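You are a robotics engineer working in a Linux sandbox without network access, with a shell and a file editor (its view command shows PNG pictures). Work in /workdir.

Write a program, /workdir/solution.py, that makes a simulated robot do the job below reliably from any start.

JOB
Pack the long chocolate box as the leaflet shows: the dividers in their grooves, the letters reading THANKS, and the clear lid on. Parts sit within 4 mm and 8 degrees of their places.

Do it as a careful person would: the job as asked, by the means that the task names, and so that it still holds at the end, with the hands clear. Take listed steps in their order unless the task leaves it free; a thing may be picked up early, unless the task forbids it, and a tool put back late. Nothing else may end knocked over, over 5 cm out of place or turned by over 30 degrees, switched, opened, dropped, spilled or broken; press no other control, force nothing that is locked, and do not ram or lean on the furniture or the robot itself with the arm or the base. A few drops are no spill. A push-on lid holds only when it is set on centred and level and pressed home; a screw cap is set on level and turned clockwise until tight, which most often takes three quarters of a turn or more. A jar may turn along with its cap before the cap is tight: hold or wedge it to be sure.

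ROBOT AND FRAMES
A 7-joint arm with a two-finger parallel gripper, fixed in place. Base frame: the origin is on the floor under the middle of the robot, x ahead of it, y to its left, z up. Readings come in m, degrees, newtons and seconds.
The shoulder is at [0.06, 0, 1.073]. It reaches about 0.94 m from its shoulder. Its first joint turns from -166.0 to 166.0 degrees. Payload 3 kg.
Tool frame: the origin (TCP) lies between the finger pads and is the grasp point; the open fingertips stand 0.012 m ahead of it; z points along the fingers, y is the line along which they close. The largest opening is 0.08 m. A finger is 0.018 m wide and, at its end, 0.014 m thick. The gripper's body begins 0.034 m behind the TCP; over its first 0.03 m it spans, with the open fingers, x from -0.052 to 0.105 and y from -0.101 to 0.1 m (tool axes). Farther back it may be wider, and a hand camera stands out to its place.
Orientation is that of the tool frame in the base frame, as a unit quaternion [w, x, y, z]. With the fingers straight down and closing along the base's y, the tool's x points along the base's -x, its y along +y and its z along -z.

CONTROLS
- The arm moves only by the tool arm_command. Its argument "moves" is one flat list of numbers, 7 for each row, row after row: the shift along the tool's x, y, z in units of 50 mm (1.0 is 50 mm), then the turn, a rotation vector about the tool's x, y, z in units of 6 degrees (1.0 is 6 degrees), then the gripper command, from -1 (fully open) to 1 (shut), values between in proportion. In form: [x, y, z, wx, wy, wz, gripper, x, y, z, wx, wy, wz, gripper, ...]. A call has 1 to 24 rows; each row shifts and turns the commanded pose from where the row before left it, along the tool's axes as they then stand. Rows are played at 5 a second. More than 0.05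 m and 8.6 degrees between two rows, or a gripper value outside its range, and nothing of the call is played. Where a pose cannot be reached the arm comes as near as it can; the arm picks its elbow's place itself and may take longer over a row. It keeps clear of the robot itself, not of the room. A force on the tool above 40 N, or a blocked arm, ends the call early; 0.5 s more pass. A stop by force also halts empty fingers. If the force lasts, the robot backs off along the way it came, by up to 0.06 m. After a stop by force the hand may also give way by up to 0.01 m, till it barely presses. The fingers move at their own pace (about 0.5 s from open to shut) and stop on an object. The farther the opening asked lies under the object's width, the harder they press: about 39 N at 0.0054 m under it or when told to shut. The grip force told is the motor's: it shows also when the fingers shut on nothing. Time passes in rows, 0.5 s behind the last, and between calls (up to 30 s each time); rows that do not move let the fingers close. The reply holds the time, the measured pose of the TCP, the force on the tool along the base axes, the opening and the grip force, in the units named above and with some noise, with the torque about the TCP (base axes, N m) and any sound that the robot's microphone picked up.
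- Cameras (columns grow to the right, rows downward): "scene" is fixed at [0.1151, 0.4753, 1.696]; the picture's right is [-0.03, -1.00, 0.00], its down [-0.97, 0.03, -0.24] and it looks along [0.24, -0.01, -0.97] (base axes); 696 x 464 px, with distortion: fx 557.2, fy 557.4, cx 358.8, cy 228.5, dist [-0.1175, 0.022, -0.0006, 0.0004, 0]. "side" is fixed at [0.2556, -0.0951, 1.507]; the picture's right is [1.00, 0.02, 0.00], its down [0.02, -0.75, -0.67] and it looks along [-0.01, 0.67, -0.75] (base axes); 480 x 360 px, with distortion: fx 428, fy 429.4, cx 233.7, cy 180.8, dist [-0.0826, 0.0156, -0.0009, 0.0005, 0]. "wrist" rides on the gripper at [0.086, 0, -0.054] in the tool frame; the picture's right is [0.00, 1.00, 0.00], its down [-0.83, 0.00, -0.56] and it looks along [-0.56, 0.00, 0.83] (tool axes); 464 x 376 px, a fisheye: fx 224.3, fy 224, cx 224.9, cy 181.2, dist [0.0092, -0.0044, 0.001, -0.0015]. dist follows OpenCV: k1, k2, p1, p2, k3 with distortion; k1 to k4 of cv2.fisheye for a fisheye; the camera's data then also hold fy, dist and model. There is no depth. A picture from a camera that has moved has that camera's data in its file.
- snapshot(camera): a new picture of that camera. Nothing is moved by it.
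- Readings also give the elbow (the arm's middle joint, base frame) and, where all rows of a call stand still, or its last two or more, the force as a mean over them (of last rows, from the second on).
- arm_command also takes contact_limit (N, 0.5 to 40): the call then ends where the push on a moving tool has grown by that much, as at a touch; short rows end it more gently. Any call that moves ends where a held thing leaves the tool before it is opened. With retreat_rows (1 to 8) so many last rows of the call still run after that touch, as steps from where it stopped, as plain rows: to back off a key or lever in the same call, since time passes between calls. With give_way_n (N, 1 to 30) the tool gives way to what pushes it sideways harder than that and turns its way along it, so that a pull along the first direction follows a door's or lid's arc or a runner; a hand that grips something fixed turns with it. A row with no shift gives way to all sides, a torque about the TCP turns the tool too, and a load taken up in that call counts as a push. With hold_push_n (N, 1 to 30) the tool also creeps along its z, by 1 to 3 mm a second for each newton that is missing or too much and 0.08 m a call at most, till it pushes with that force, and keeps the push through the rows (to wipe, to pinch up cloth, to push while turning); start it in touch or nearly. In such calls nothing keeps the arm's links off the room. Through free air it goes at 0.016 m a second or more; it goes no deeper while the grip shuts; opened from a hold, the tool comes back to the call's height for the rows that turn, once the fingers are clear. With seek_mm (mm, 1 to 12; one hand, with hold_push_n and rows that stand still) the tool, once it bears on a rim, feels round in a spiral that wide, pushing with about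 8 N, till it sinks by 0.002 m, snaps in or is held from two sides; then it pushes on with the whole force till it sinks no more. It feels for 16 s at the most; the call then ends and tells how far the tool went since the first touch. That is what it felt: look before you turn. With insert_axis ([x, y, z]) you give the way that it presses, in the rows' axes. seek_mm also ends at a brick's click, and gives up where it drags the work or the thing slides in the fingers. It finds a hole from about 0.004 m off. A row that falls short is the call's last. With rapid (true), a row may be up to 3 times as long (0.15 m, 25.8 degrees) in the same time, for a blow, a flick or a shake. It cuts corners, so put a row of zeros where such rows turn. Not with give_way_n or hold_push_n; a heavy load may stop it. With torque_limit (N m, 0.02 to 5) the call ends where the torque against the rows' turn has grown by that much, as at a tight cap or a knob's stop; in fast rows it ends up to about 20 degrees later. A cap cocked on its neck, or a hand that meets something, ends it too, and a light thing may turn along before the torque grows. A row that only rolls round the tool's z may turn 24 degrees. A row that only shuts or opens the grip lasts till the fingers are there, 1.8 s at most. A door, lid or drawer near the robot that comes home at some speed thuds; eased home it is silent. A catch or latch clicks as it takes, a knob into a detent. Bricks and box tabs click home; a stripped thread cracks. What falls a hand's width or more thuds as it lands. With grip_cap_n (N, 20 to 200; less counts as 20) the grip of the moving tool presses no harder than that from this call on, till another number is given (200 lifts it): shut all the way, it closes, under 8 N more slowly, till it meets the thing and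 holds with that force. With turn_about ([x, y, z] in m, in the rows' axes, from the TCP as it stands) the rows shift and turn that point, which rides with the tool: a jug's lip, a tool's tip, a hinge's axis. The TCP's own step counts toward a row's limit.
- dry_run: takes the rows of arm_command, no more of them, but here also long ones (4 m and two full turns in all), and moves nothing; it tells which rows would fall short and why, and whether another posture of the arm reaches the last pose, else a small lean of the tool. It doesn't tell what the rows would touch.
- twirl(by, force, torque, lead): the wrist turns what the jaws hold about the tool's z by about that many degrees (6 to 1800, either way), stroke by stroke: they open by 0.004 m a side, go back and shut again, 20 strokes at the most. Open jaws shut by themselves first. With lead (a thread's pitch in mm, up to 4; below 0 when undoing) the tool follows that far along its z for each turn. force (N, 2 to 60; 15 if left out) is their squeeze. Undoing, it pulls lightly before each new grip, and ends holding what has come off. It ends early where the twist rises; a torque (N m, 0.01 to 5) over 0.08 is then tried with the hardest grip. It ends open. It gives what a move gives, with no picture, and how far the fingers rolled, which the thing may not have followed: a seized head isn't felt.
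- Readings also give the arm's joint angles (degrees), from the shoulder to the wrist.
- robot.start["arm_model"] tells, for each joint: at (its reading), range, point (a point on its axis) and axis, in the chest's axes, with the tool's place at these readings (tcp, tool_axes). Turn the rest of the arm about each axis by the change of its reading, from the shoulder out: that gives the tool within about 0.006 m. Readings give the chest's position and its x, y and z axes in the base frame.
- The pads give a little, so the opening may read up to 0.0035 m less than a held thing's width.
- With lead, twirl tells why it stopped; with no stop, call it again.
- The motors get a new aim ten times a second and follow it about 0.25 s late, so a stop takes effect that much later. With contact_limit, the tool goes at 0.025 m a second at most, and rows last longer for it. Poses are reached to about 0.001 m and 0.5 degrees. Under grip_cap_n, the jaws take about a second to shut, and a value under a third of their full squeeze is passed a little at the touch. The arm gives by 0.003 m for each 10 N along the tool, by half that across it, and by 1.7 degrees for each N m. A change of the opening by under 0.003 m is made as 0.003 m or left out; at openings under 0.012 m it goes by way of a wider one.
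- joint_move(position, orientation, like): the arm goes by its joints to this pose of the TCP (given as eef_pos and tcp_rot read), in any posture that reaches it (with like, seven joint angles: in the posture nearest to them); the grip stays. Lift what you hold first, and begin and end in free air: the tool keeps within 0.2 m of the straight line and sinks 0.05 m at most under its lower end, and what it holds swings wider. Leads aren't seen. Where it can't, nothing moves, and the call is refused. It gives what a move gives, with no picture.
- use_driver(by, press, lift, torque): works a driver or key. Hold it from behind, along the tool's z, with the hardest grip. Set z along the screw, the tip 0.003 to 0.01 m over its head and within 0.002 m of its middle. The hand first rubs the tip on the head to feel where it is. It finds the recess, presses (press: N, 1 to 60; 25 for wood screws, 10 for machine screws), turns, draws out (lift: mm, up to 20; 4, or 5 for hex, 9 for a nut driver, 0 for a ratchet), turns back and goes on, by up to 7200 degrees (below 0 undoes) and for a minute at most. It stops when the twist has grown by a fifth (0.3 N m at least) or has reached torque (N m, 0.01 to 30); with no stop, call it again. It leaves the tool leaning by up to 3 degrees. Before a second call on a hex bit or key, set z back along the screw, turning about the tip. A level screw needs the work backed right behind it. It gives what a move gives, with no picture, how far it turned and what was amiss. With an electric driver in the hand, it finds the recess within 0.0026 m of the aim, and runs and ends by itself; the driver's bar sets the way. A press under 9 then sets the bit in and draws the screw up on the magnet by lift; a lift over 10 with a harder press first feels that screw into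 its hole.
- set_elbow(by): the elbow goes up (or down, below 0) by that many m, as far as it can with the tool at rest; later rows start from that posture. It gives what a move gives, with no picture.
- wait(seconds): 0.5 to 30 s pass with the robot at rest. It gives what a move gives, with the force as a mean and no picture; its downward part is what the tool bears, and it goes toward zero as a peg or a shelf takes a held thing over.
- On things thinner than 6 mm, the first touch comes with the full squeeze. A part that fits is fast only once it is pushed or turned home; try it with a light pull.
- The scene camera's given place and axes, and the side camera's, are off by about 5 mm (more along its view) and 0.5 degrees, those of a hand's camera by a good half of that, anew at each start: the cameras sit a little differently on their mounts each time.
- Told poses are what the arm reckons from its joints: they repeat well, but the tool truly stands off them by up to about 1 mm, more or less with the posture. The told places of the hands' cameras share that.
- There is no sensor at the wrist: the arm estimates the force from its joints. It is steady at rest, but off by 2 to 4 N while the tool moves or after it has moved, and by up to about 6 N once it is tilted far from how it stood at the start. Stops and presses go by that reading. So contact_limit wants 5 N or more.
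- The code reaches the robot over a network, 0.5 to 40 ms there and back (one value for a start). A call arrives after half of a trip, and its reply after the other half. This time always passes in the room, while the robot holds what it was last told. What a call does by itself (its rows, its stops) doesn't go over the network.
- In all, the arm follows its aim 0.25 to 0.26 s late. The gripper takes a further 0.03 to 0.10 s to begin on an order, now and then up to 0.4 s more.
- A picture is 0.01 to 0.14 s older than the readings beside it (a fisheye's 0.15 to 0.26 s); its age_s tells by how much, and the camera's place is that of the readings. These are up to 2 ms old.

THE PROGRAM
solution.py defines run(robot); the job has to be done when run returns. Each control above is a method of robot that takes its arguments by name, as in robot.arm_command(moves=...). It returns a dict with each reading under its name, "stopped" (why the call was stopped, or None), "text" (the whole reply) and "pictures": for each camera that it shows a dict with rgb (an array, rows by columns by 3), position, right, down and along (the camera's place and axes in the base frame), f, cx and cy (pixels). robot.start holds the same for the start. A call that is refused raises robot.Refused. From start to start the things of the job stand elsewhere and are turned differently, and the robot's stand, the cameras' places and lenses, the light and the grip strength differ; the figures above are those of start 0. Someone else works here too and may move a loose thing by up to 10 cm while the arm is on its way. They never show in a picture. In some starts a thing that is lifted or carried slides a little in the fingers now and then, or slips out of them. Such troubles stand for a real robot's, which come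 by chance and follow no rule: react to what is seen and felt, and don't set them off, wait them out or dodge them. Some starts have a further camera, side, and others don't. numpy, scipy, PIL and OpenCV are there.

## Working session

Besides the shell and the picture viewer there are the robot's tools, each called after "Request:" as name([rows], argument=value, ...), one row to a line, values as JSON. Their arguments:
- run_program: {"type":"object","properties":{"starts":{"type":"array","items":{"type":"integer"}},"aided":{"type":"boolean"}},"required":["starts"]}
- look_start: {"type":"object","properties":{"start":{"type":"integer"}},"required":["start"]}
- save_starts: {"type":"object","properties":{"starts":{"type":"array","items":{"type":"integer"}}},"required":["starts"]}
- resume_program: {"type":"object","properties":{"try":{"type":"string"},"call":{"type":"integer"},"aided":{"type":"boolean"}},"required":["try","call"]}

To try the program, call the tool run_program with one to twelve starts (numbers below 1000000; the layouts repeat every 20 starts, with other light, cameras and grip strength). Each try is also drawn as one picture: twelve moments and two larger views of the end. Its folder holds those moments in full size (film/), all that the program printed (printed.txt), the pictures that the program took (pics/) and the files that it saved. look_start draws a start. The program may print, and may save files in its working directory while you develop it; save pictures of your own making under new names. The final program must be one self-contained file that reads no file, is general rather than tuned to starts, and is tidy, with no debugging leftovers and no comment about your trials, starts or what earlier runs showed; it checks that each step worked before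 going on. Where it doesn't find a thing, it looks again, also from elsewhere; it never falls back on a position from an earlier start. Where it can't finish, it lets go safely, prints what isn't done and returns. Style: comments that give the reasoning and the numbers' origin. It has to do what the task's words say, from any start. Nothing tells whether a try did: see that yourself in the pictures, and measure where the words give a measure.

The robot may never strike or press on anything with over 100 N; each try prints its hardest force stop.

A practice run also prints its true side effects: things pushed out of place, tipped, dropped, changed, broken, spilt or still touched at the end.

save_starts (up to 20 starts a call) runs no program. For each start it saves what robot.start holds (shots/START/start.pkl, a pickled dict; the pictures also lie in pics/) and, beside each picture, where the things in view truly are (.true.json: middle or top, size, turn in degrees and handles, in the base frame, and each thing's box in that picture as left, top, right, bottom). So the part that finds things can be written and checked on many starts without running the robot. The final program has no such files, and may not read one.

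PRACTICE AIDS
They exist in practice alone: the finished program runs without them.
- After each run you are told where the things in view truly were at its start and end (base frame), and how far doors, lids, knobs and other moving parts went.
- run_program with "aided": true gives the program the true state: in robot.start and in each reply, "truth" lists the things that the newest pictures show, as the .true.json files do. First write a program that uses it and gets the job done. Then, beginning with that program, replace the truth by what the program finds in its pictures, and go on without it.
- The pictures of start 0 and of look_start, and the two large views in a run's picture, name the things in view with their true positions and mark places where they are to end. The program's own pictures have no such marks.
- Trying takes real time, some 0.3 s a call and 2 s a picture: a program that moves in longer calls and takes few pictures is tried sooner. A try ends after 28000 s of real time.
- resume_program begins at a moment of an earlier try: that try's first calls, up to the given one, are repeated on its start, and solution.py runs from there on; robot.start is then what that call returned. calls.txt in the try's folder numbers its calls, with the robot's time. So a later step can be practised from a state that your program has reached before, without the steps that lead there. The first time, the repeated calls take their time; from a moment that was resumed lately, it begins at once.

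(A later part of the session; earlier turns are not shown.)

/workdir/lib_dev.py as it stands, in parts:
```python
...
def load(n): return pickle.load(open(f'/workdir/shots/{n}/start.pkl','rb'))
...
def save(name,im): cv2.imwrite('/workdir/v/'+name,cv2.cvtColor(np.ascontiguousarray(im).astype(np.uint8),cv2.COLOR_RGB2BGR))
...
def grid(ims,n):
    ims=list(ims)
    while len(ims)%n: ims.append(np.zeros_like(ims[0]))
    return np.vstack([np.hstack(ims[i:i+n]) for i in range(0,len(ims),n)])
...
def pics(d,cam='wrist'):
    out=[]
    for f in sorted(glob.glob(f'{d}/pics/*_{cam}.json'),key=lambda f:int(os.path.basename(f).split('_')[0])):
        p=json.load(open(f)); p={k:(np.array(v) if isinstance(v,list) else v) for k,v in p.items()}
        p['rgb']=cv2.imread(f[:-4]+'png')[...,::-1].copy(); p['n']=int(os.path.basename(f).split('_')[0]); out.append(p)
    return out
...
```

View /workdir/v/a.png

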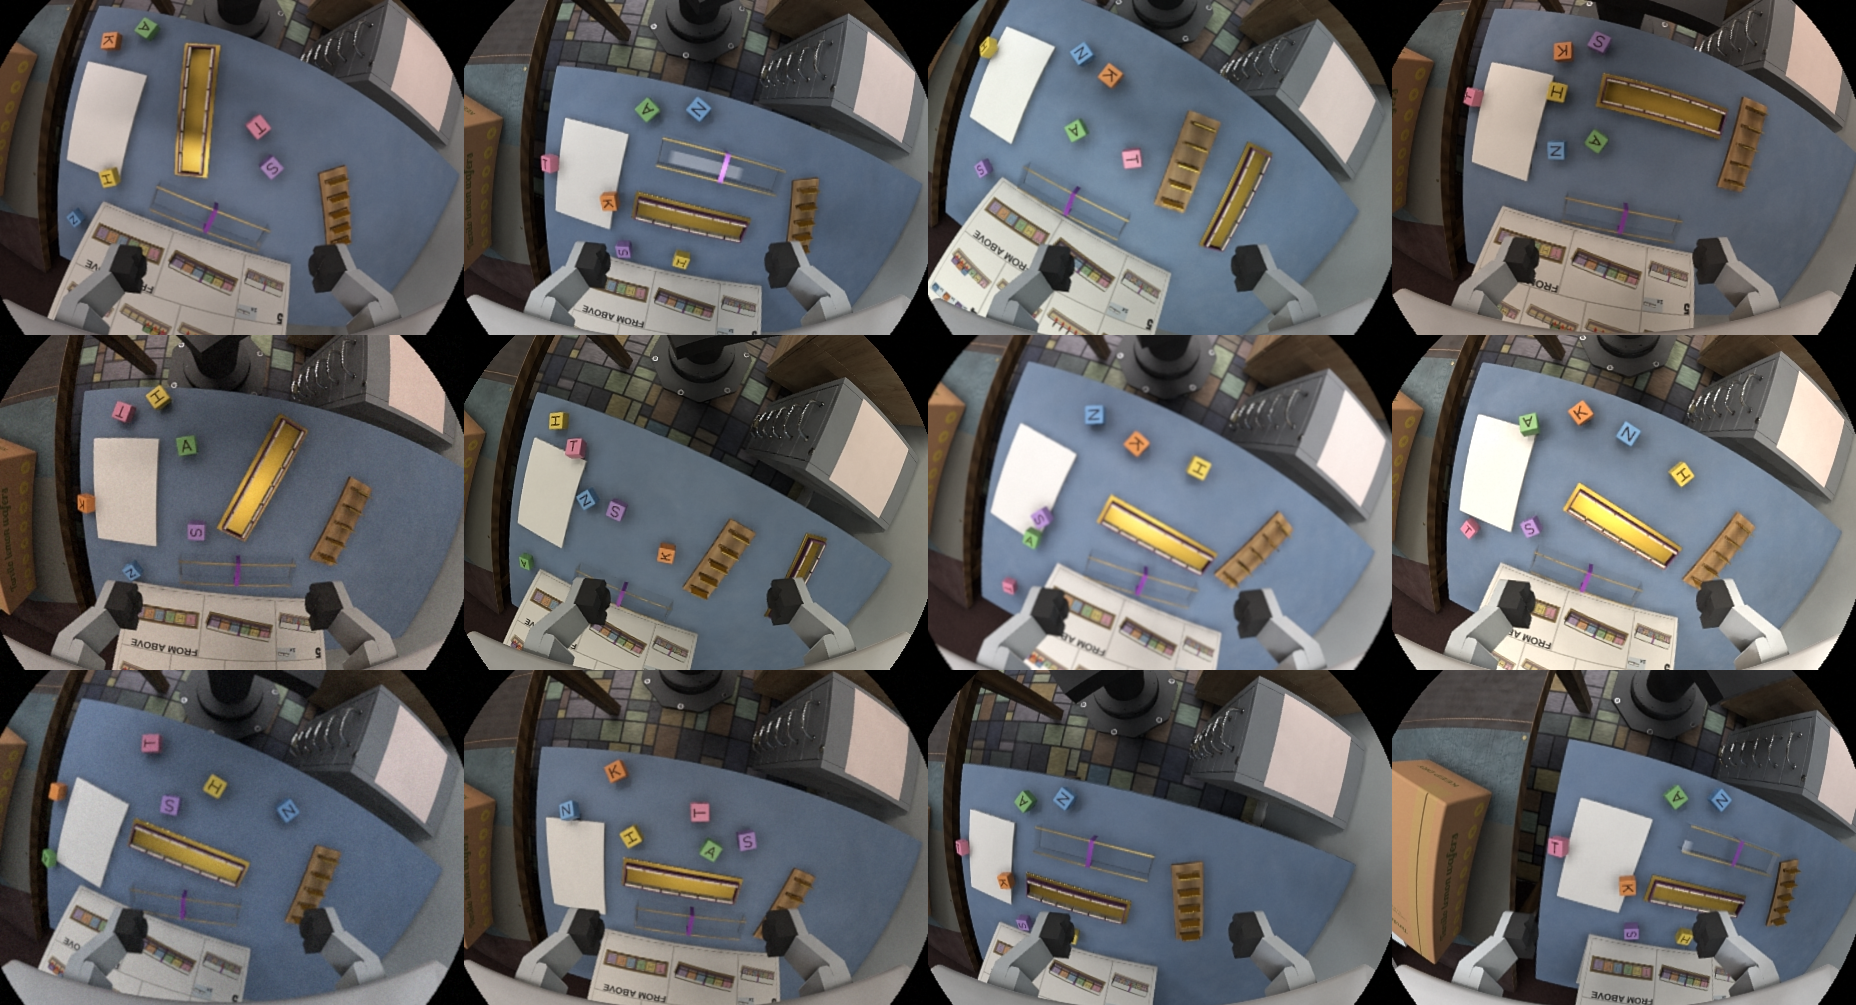

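```bash
cd /workdir; ls; cat lib_dev.py; cat meas.py; cat m2.py; cat solution.py
```

```text
c1.py
cal0.npy
lib_dev.py
m1.py
m2.py
meas.py
pics
runs
shots
solution.py
start0
tour2.pkl
v
import pickle, json, numpy as np, cv2
def load(n): return pickle.load(open(f'/workdir/shots/{n}/start.pkl','rb'))
def truth(n,c='scene'): return json.load(open(f'/workdir/shots/{n}/pics/000_{c}.true.json'))['things']
def save(name,im): cv2.imwrite('/workdir/v/'+name,cv2.cvtColor(np.ascontiguousarray(im).astype(np.uint8),cv2.COLOR_RGB2BGR))
def up(im,k): return cv2.resize(im,None,fx=k,fy=k,interpolation=cv2.INTER_CUBIC)
from scipy.spatial.transform import Rotation as Rot
def Rq(q): return Rot.from_quat([q[1],q[2],q[3],q[0]]).as_matrix()
def grid(ims,n):
    ims=list(ims)
    while len(ims)%n: ims.append(np.zeros_like(ims[0]))
    return np.vstack([np.hstack(ims[i:i+n]) for i in range(0,len(ims),n)])
import glob,os
def rundir(k): return sorted(glob.glob(f'/workdir/runs/{k:03d}_*'))
def pics(d,cam='wrist'):
    out=[]
    for f in sorted(glob.glob(f'{d}/pics/*_{cam}.json'),key=lambda f:int(os.path.basename(f).split('_')[0])):
        p=json.load(open(f)); p={k:(np.array(v) if isinstance(v,list) else v) for k,v in p.items()}
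        p['rgb']=cv2.imread(f[:-4]+'png')[...,::-1].copy(); p['n']=int(os.path.basename(f).split('_')[0]); out.append(p)
    return out
def alltruth(n):
    d={}
    for k in (n%20,n%20+20,n%20+40):
        for c in ('scene','side','wrist'):
            for t in truth(k,c):
                if 'yaw' in t: d[(t['name'],tuple(t['centre']))]=t
    return list(d.values())
# development only: free-dimension edge fitting
from lib_dev import *
from scipy.optimize import least_squares
from scipy.ndimage import map_coordinates
CAM_T=np.array([.0856,-.0004,-.0529]); 
_a=np.array([-.5625,.0001,.8268]);_a/=np.linalg.norm(_a);_r=np.array([.0003,1,.0005]);_r-=_a*(_r@_a);_r/=np.linalg.norm(_r)
CAM_R=np.column_stack([_r,np.cross(_a,_r),_a])
class V:
    def __init__(s,p):
        s.img=p['rgb'].astype(np.float32); s.p=p
        R=np.column_stack([p['right'],p['down'],p['along']]); u,_,v=np.linalg.svd(R); R=u@v
        s.Rt=R@CAM_R.T; s.pt=p['position']-s.Rt@CAM_T
        s.set(np.zeros(6))
    def set(s,c,o=np.zeros(6)):
        Rt=s.Rt@Rot.from_rotvec(o[3:]).as_matrix()
        s.R=Rt@Rot.from_rotvec(c[3:]).as_matrix()@CAM_R; s.pos=s.pt+o[:3]+Rt@(CAM_T+c[:3])
    def proj(s,P):
        q=(P-s.pos)@s.R; r=np.hypot(q[...,0],q[...,1])+1e-12; t=np.arctan2(r,q[...,2]); k=s.p['dist']; t2=t*t
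        d=t*(1+t2*(k[0]+t2*(k[1]+t2*(k[2]+t2*k[3]))))/r
        return np.stack([s.p['f']*d*q[...,0]+s.p['cx'],s.p['fy']*d*q[...,1]+s.p['cy']],-1)
    def samp(s,px):
        sh=px.shape[:-1]; px=px.reshape(-1,2)
        return np.stack([map_coordinates(s.img[...,c],[px[:,1],px[:,0]],order=3 if 0 else 1,mode='nearest') for c in range(3)],-1).reshape(*sh,3)
def hidden(P,eye,boxes,eps=2e-4):
    d=eye-P; h=np.zeros(len(P),bool); d=np.where(abs(d)<1e-9,1e-9,d)
    for lo,hi in boxes:
        a=(np.array(lo)+eps-P)/d; b=(np.array(hi)-eps-P)/d
        t0=np.minimum(a,b).max(1); t1=np.maximum(a,b).min(1)
        h|=(t1>np.maximum(t0,0))&(t0<1)
    return h
def search(v,P,T,D,W,rng):
    p=v.proj(P); t=v.proj(P+T*1e-4)-p; t/=np.linalg.norm(t,axis=1)[:,None]+1e-12
    n=np.stack([-t[:,1],t[:,0]],1); sg=((v.proj(P+D*1e-3)-p)*n).sum(1); n*=np.sign(sg)[:,None]
    k=np.arange(-rng-1,rng+1.01,.25)
    px=p[:,None,None]+n[:,None,None]*k[None,:,None,None]+t[:,None,None]*np.array([-.7,0,.7])[None,None,:,None]
    f=(v.samp(px).mean(2)*W[:,None]).sum(-1)
    from scipy.ndimage import gaussian_filter1d
    g=gaussian_filter1d(f,2.4,axis=1,order=1,mode='nearest')*4
    i=g[:,4:-4].argmax(1)+4; a=np.arange(len(P)); y0,y1,y2=g[a,i-1],g[a,i],g[a,i+1]
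    off=k[i]+.25*np.clip((y0-y2)/(2*(y0-2*y1+y2)-1e-9),-1,1)
    ok=(i>4)&(i<len(k)-5)&(y1>5)&(abs(sg)>.25)
    q=p+n*off[:,None]
    ok&=(p[:,0]>5)&(p[:,0]<458)&(p[:,1]>4)&(p[:,1]<228)&(np.hypot(p[:,0]-225,p[:,1]-181)<225)
    return q,n,ok
def line(a,b,n):
    a=np.array(a,float);b=np.array(b,float); s=(np.arange(n)+.5)/n
    return a+(b-a)*s[:,None],np.tile((b-a)/np.linalg.norm(b-a),(n,1))
def pack(E):
    P=[];T=[];D=[];W=[];N=[]
    for name,a,b,n,d,w in E:
        p,t=line(a,b,n); P.append(p);T.append(t);D.append(np.tile(d,(n,1)));W.append(np.tile(w,(n,1)));N+=[name]*n
    return np.vstack(P)/1e3,np.vstack(T),np.vstack(D).astype(float),np.vstack(W).astype(float),np.array(N)
def Rz(a): return Rot.from_euler('z',a).as_matrix()
def solve(views,model,dims,free,pose,cal=np.zeros(6),freecal=True,rngs=(8,5,3,2,1.5,1.5),offs=True,z=.72,quiet=False):
    dims=dict(dims); pose=np.array(pose,float); cal=cal.copy(); O=np.zeros((len(views),6))
    for it,rng in enumerate(rngs):
        fr=free if it>=2 else []
        (P,T,D,W,N),B=model(**dims); R=Rz(pose[2]); o=np.array([*pose[:2],z]); M=[]
        for v,of in zip(views,O):
            v.set(cal,of); q,n,ok=search(v,P@R.T+o,T@R.T,D@R.T,W,rng)
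            ok&=~hidden(P,(v.pos-o)@R,np.array(B)/1e3)
            ok&=~hidden(P+D*8e-4,(v.pos-o)@R,np.array(B)/1e3)
            M.append((q,n,ok))
        uo=offs and it>=2
        def res(x,full=False):
            d=dict(dims); d.update(zip(fr,x[9:9+len(fr)])); P=model(**d)[0][0]@Rz(x[2]/100).T+[x[0]/1e3,x[1]/1e3,z]
            c=x[3:9]/1e3 if freecal else cal; oo=x[9+len(fr):].reshape(-1,6)/1e3 if uo else O
            r=[]
            for v,of,(q,n,ok) in zip(views,oo,M):
                v.set(c,of); r.append(((v.proj(P[ok])-q[ok])*n[ok]).sum(1))
            if full: return r
            return np.concatenate(r+[x[3:9]/[30,30,30,30,30,30],(oo*1e3/[.6,.6,.6,1.5,1.5,1.5]).ravel()*.3])
        x=np.r_[pose[:2]*1e3,pose[2]*100,cal*1e3,[dims[k] for k in fr],(O.ravel()*1e3 if uo else [])]
        s=least_squares(res,x,loss='soft_l1',f_scale=.3,max_nfev=15); x=s.x
        pose=np.r_[x[:2]/1e3,x[2]/100]; dims.update(zip(fr,x[9:9+len(fr)]))
        if freecal: cal=x[3:9]/1e3
        if uo: O=x[9+len(fr):].reshape(-1,6)/1e3
        r=res(x,True)
    if not quiet:
        print('rms',[(len(a),round(float(np.median(abs(a))),2)) for a in r if len(a)])
        print('pose',pose[:2].round(4),np.degrees(pose[2]).round(2),'cal',(cal*1e3).round(2)); print({k:round(float(v),2) for k,v in dims.items()}); print((O*1e3).round(2))
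    return pose,cal,dims,O
def draw(v,P,k=3):
    im=up(v.img.astype(np.uint8),k)
    for p in v.proj(P): cv2.circle(im,(int((p[0]+.5)*k*16-8),int((p[1]+.5)*k*16-8)),12,(255,0,0),-1,cv2.LINE_AA,4)
    return im
LUM=[.33,.34,.33]; BLUE=[0,0,1.]; GOLD=[.4,.4,-.8]; GREEN=[0,1.,0]
def box(p,g,vi,vw,hl,vo,hw,ui,uo,ub,vb,hb,vl):
    E=[];B=[((-ub,-vb,0),(ub,vb,hb))]
    for s in(1,-1):
        for i in range(6):
            a=(i-3)*p+g/2 if i else -ui; b=(i-2)*p-g/2 if i<5 else ui
            B.append(((a,min(s*vi,s*vw),hb),(b,max(s*vi,s*vw),hl)))
            E.append(('lo',(a+2,s*vw,hl),(b-2,s*vw,hl),4,(0,-s,0),LUM))
            E.append(('li',(a+2,s*vi,hl),(b-2,s*vi,hl),4,(0,s,0),BLUE))
            if i: E.append(('g',(a,s*(vi+.7),hl),(a,s*(vw-.7),hl),2,(1,0,0),BLUE))
            if i<5: E.append(('g',(b,s*(vi+.7),hl),(b,s*(vw-.7),hl),2,(-1,0,0),BLUE))
            E.append(('lf',(a+2,s*vi,hb),(b-2,s*vi,hb),3,(0,-s,0),GOLD))
        B.append(((-uo,min(s*vw,s*vo),hb),(uo,max(s*vw,s*vo),hw))); B.append(((min(s*ui,s*uo),-vo,hb),(max(s*ui,s*uo),vo,hw)))
        E.append(('wi',(-ui+3,s*vl,hw),(ui-3,s*vl,hw),20,(0,-s,0),LUM))
        E.append(('wo',(-uo+3,s*vo,hw),(uo-3,s*vo,hw),20,(0,s,0),GREEN))
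        E.append(('wf',(-uo+3,s*vo,hb),(uo-3,s*vo,hb),20,(0,s,0),GOLD))
        E.append(('eo',(s*uo,-vo+2,hw),(s*uo,vo-2,hw),8,(s,0,0),GREEN))
        E.append(('ef',(s*uo,-vo+2,hb),(s*uo,vo-2,hb),8,(s,0,0),GOLD))
        E.append(('eif',(s*ui,-vi+2,hb),(s*ui,vi-2,hb),8,(-s,0,0),GOLD))
        E.append(('b',(-ub+2,s*vb,0),(ub-2,s*vb,0),20,(0,-s,0),GOLD))
        E.append(('b',(s*ub,-vb+2,0),(s*ub,vb-2,0),8,(-s,0,0),GOLD))
        E.append(('bt',(-ub+2,s*vb,hb),(ub-2,s*vb,hb),20,(0,-s,0),GOLD))
        E.append(('bt',(s*ub,-vb+2,hb),(s*ub,vb-2,hb),8,(-s,0,0),GOLD))
    return pack(E),B
from meas import *
L=pickle.load(open('tour2.pkl','rb'))
vs=[V(p) for p in L['box']]
d=dict(p=35.5,g=3.8,vi=16.5,vw=19.5,hl=17,vo=21.8,hw=17.5,ui=105.3,uo=107.5,ub=115.3,vb=29.5,hb=3,vl=19.5)
free='p g vi vw hl vo hw ui uo vb hb vl ub'.split()
pose,cal,d,O=solve(vs,box,d,free,[.3256,.5188,np.radians(-64.5)],cal=np.array([-3.69,1.53,-1.69,7.82,-4.04,-2.16])/1e3,rngs=(4,3,2,2,1.5,1.5,1.5),offs=False)
pose,cal,d,O=solve(vs,box,d,free[1:],pose,cal=cal,rngs=(2,2,1.5,1.5,1.5))
np.save('cal0.npy',cal)
WOOD=[.6,0,-.6]; G2=[.3,.5,-.8]
def rack(a,b,hb,p,cl,ct,ch,sa,sb,sh):
    E=[];B=[((-a,-b,0),(a,b,hb))]
    for s in (1,-1):
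        for h in (0,hb):
            E.append(('b',(-a+2,s*b,h),(a-2,s*b,h),8,(0,-s,0),WOOD)); E.append(('b',(s*a,-b+2,h),(s*a,b-2,h),20,(-s,0,0),WOOD))
    for i in range(-2,3):
        y=i*p; B.append(((-cl,y-ct,hb),(cl,y+ct,ch))); B.append(((-sa,y-sb,hb),(sa,y+sb,sh)))
        for s in (1,-1):
            E.append(('t',(-cl+1,y+s*ct,ch),(cl-1,y+s*ct,ch),6,(0,-s,0),[.5,.5,0]))
            E.append(('e',(s*cl,y-.4,ch),(s*cl,y+.4,ch),2,(-s,0,0),[.6,.6,-.6]))
            E.append(('v',(s*cl,y,sh+4),(s*cl,y,ch-2),4,(-s,0,0),[.5,.3,-1]))
            E.append(('s',(-sa+1,y+s*sb,hb),(sa-1,y+s*sb,hb),6,(0,s,0),LUM))
            E.append(('s',(s*sa,y-sb+1,hb),(s*sa,y+sb-1,hb),2,(s,0,0),LUM))
    return pack(E),B
vr=[V(p) for p in L['rack']]
dd=dict(a=30,b=90,hb=10,p=36,cl=19,ct=1.1,ch=36,sa=21,sb=3,sh=18)
pr,_,dd,O=solve(vr,rack,dd,'a b hb p cl ct ch sa sb'.split(),[.2572,.7078,np.radians(-55)],cal=cal,freecal=False,rngs=(3,2,2,2,1.5,1.5))
def lid(a,b,h,gw,rw,rb):
    E=[]
    for s in (1,-1):
        for x0,x1 in ((-a+3,-8),(8,a-3)):
            E.append(('g',(x0,s*b,h),(x1,s*b,h),10,(0,-s,0),GOLD)); E.append(('g',(x0,s*gw,h),(x1,s*gw,h),10,(0,s,0),GOLD))
        for t in (1,-1):
            E.append(('e',(s*a,t*(b+gw)/2-.3,h),(s*a,t*(b+gw)/2+.3,h),2,(-s,0,0),GOLD))
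            E.append(('r',(s*rw,t*rb,3),(s*rw,t*rb,h-5),5,(-s,0,0),[.5,-1,.5]))
        E.append(('r',(s*rw,-b+4,h),(s*rw,b-4,h),8,(-s,0,0),[.5,-1,.5]))
        E.append(('r',(-rw+1,s*rb,0),(rw-1,s*rb,0),3,(0,0,1),[.5,-1,.5]))
    return pack(E),[((0,0,-5),(1,1,-4))]
vl=[V(p) for p in L['lid']]
dl=dict(a=111,b=25,h=32,gw=22.5,rw=4,rb=25)
pl,_,dl,O=solve(vl,lid,dl,list(dl),[.433,.598,np.radians(-39)],cal=cal,freecal=False,rngs=(3,2,2,2,1.5,1.5))
def ortho(v,c,yaw,z,w,h,res):
    X,Y=np.meshgrid(np.arange(-w,w,res)+res/2,-(np.arange(-h,h,res)+res/2)); P=np.stack([X,Y,0*X],-1)@Rz(np.radians(yaw)).T+[c[0],c[1],z]
    px=v.proj(P).astype(np.float32); return cv2.remap(v.img.astype(np.uint8),px[...,0],px[...,1],cv2.INTER_CUBIC)
T={t['name'].split()[0]:t for t in truth(0)}
ims=[]
for n in 'pink yellow green blue orange purple'.split():
    v=V(L[n][1]); v.set(cal); t=T[n]; im=ortho(v,t['centre'],t['yaw'],t['foot_top_z'][1],.02,.02,.0001)
    for k in range(0,400,50): im[k,::4]=255; im[::4,k]=255
    ims.append(im)
a=grid(ims,3)
P=lid(**dl)[0][0]@Rz(pl[2]).T+[*pl[:2],.72]
b=draw(vl[1],P,4)[400:900,330:1530]
save('a.png',np.vstack([a,b]))
import numpy as np
from scipy.spatial.transform import Rotation as Rot
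def Rq(q): return Rot.from_quat([q[1],q[2],q[3],q[0]]).as_matrix()
def down(yaw,pitch=0):
    c,s=np.cos(np.radians(yaw)),np.sin(np.radians(yaw))
    R=np.array([[c,s,0],[s,-c,0],[0,0,-1.]]).T
    return R@Rot.from_euler('y',pitch,degrees=True).as_matrix()
def run(robot):
    S={'r':robot.start}
    def go(p,R,g=-1):
        r=S['r']; p0=np.array(r['eef_pos']); R0=Rq(r['tcp_rot'])
        rv=Rot.from_matrix(R0.T@R).as_rotvec(); d=np.array(p)-p0
        n=int(max(1,np.ceil(np.linalg.norm(d)/.045),np.ceil(np.degrees(np.linalg.norm(rv))/8)))
        rows=[list((R0@Rot.from_rotvec(rv*i/n).as_matrix()).T@d/n/.05)+list(np.degrees(rv)/n/6)+[g] for i in range(n)]+[[0]*6+[g]]*2
        for i in range(0,len(rows),24):
            S['r']=r=robot.arm_command(moves=[float(x) for w in rows[i:i+24] for x in w])
        if r['stopped'] or np.linalg.norm(r['eef_pos']-np.array(p))>.004: print(r['stopped'],p,r['eef_pos'])
    p=robot.start['pictures']['scene']; c=p['position']+p['along']*(.72-p['position'][2])/p['along'][2]
    az=np.arctan2(c[1],c[0]-.06); r=np.clip(np.hypot(c[0]-.06,c[1])-.03,.38,.6)
    go([*robot.start['eef_pos'][:2],1.03],down(180))
    for t in (.17,0,-.17):
        a=az+t/r
        go([.06+r*np.cos(a),r*np.sin(a),1.03],down(np.degrees(az)+180,15)); robot.snapshot(camera='wrist')
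```

```bash
cd /workdir; ls runs; ls runs/008_start13 runs/008_start13/pics; ls shots/0 shots/0/pics; cat shots/0/pics/*scene*.true.json | head -c 5000
```

```text
002_start6
003_start0
004_start0
005_start0
008_start13
008_start21
008_start22
008_start23
008_start25
008_start32
008_start49
008_start54
008_start6
008_start8
runs/008_start13:
calls.txt
film
film.png
pics
printed.txt
solution.py

runs/008_start13/pics:
000_scene.json
000_scene.png
000_side.json
000_side.png
000_wrist.json
000_wrist.png
003_wrist.json
003_wrist.png
006_wrist.json
006_wrist.png
008_wrist.json
008_wrist.png
shots/0:
pics
start.pkl

shots/0/pics:
000_scene.json
000_scene.png
000_scene.true.json
000_side.json
000_side.png
000_side.true.json
000_wrist.json
000_wrist.png
000_wrist.true.json
{"time_s": 0.0, "things": [{"name": "long chocolate box", "centre": [0.326, 0.519, 0.729], "size": [0.231, 0.059, 0.018], "yaw": -64.0, "tilt": 0, "foot_top_z": [0.72, 0.738], "box": [262, 194, 392, 279]}, {"name": "card divider", "centre": [0.198, 0.667, 0.743], "size": [0.038, 0.002, 0.026], "yaw": -55.0, "tilt": 0, "foot_top_z": [0.73, 0.756], "box": [231, 300, 253, 315]}, {"name": "card divider", "centre": [0.228, 0.687, 0.743], "size": [0.038, 0.002, 0.026], "yaw": -55.0, "tilt": 0, "foot_top_z": [0.73, 0.756], "box": [220, 283, 241, 298]}, {"name": "card divider", "centre": [0.257, 0.708, 0.743], "size": [0.038, 0.002, 0.026], "yaw": -55.0, "tilt": 0, "foot_top_z": [0.73, 0.756], "box": [208, 266, 230, 282]}, {"name": "card divider", "centre": [0.287, 0.728, 0.743], "size": [0.038, 0.002, 0.026], "yaw": -55.0, "tilt": 0, "foot_top_z": [0.73, 0.756], "box": [196, 250, 218, 266]}, {"name": "card divider", "centre": [0.316, 0.749, 0.743], "size": [0.038, 0.002, 0.026], "yaw": -55.0, "tilt": 0, "foot_top_z":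 [0.73, 0.756], "box": [186, 234, 208, 249]}, {"name": "pink letter chocolate", "centre": [0.316, 0.373, 0.732], "size": [0.03, 0.03, 0.025], "yaw": 110.0, "tilt": 0, "foot_top_z": [0.72, 0.745], "box": [399, 226, 421, 249]}, {"name": "yellow letter chocolate", "centre": [0.376, 0.279, 0.732], "size": [0.03, 0.03, 0.025], "yaw": 66.0, "tilt": 0, "foot_top_z": [0.72, 0.745], "box": [449, 192, 472, 215]}, {"name": "green letter chocolate", "centre": [0.336, 0.316, 0.732], "size": [0.03, 0.03, 0.025], "yaw": 141.0, "tilt": 0, "foot_top_z": [0.72, 0.745], "box": [429, 213, 453, 237]}, {"name": "blue letter chocolate", "centre": [0.167, 0.514, 0.732], "size": [0.03, 0.03, 0.025], "yaw": 32.0, "tilt": 0, "foot_top_z": [0.72, 0.745], "box": [320, 312, 344, 337]}, {"name": "orange letter chocolate", "centre": [0.463, 0.32, 0.74], "size": [0.03, 0.03, 0.025], "yaw": 57.0, "tilt": 0, "foot_top_z": [0.728, 0.753], "box": [424, 145, 447, 169]}, {"name": "purple letter chocolate", "centre": [0.57, 0.499, 0.732], "size": [0.03, 0.03, 0.025], "yaw": -90.0, "tilt": 0, "foot_top_z": [0.72, 0.745], "box": [328, 97, 345, 118]}, {"name": "clear chocolate box lid", "centre": [0.433, 0.598, 0.736], "size": [0.222, 0.05, 0.032], "yaw": -39.0, "tilt": 0, "foot_top_z": [0.72, 0.752], "box": [232, 122, 332, 233]}]}
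```

View /workdir/start0/pics/000_scene.png

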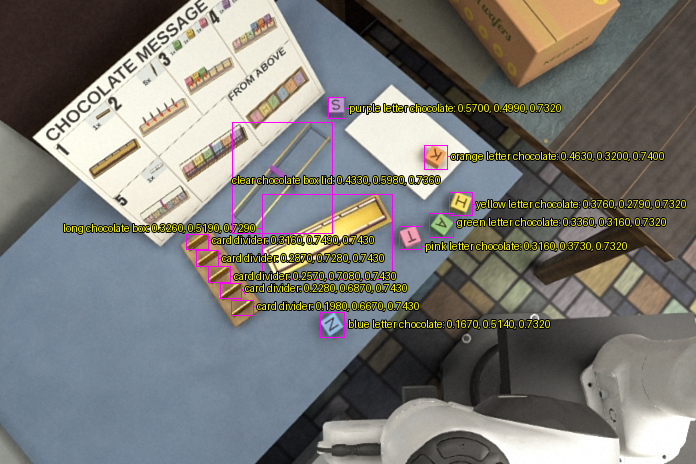

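```bash
cd /workdir; cat > t.py <<'E'
from lib_dev import *
ims=[]
for s in (13,21,22,23):
    ims+= [p['rgb'] for p in pics(f'runs/008_start{s}')[1:]]
save('a.png',grid(ims,3))
ims=[load(n)['pictures']['scene']['rgb'] for n in range(20)]
save('b.png',grid([cv2.resize(i,None,fx=.7,fy=.7,interpolation=cv2.INTER_AREA) for i in ims],4))
E
python t.py
```

```text
(no output)
```

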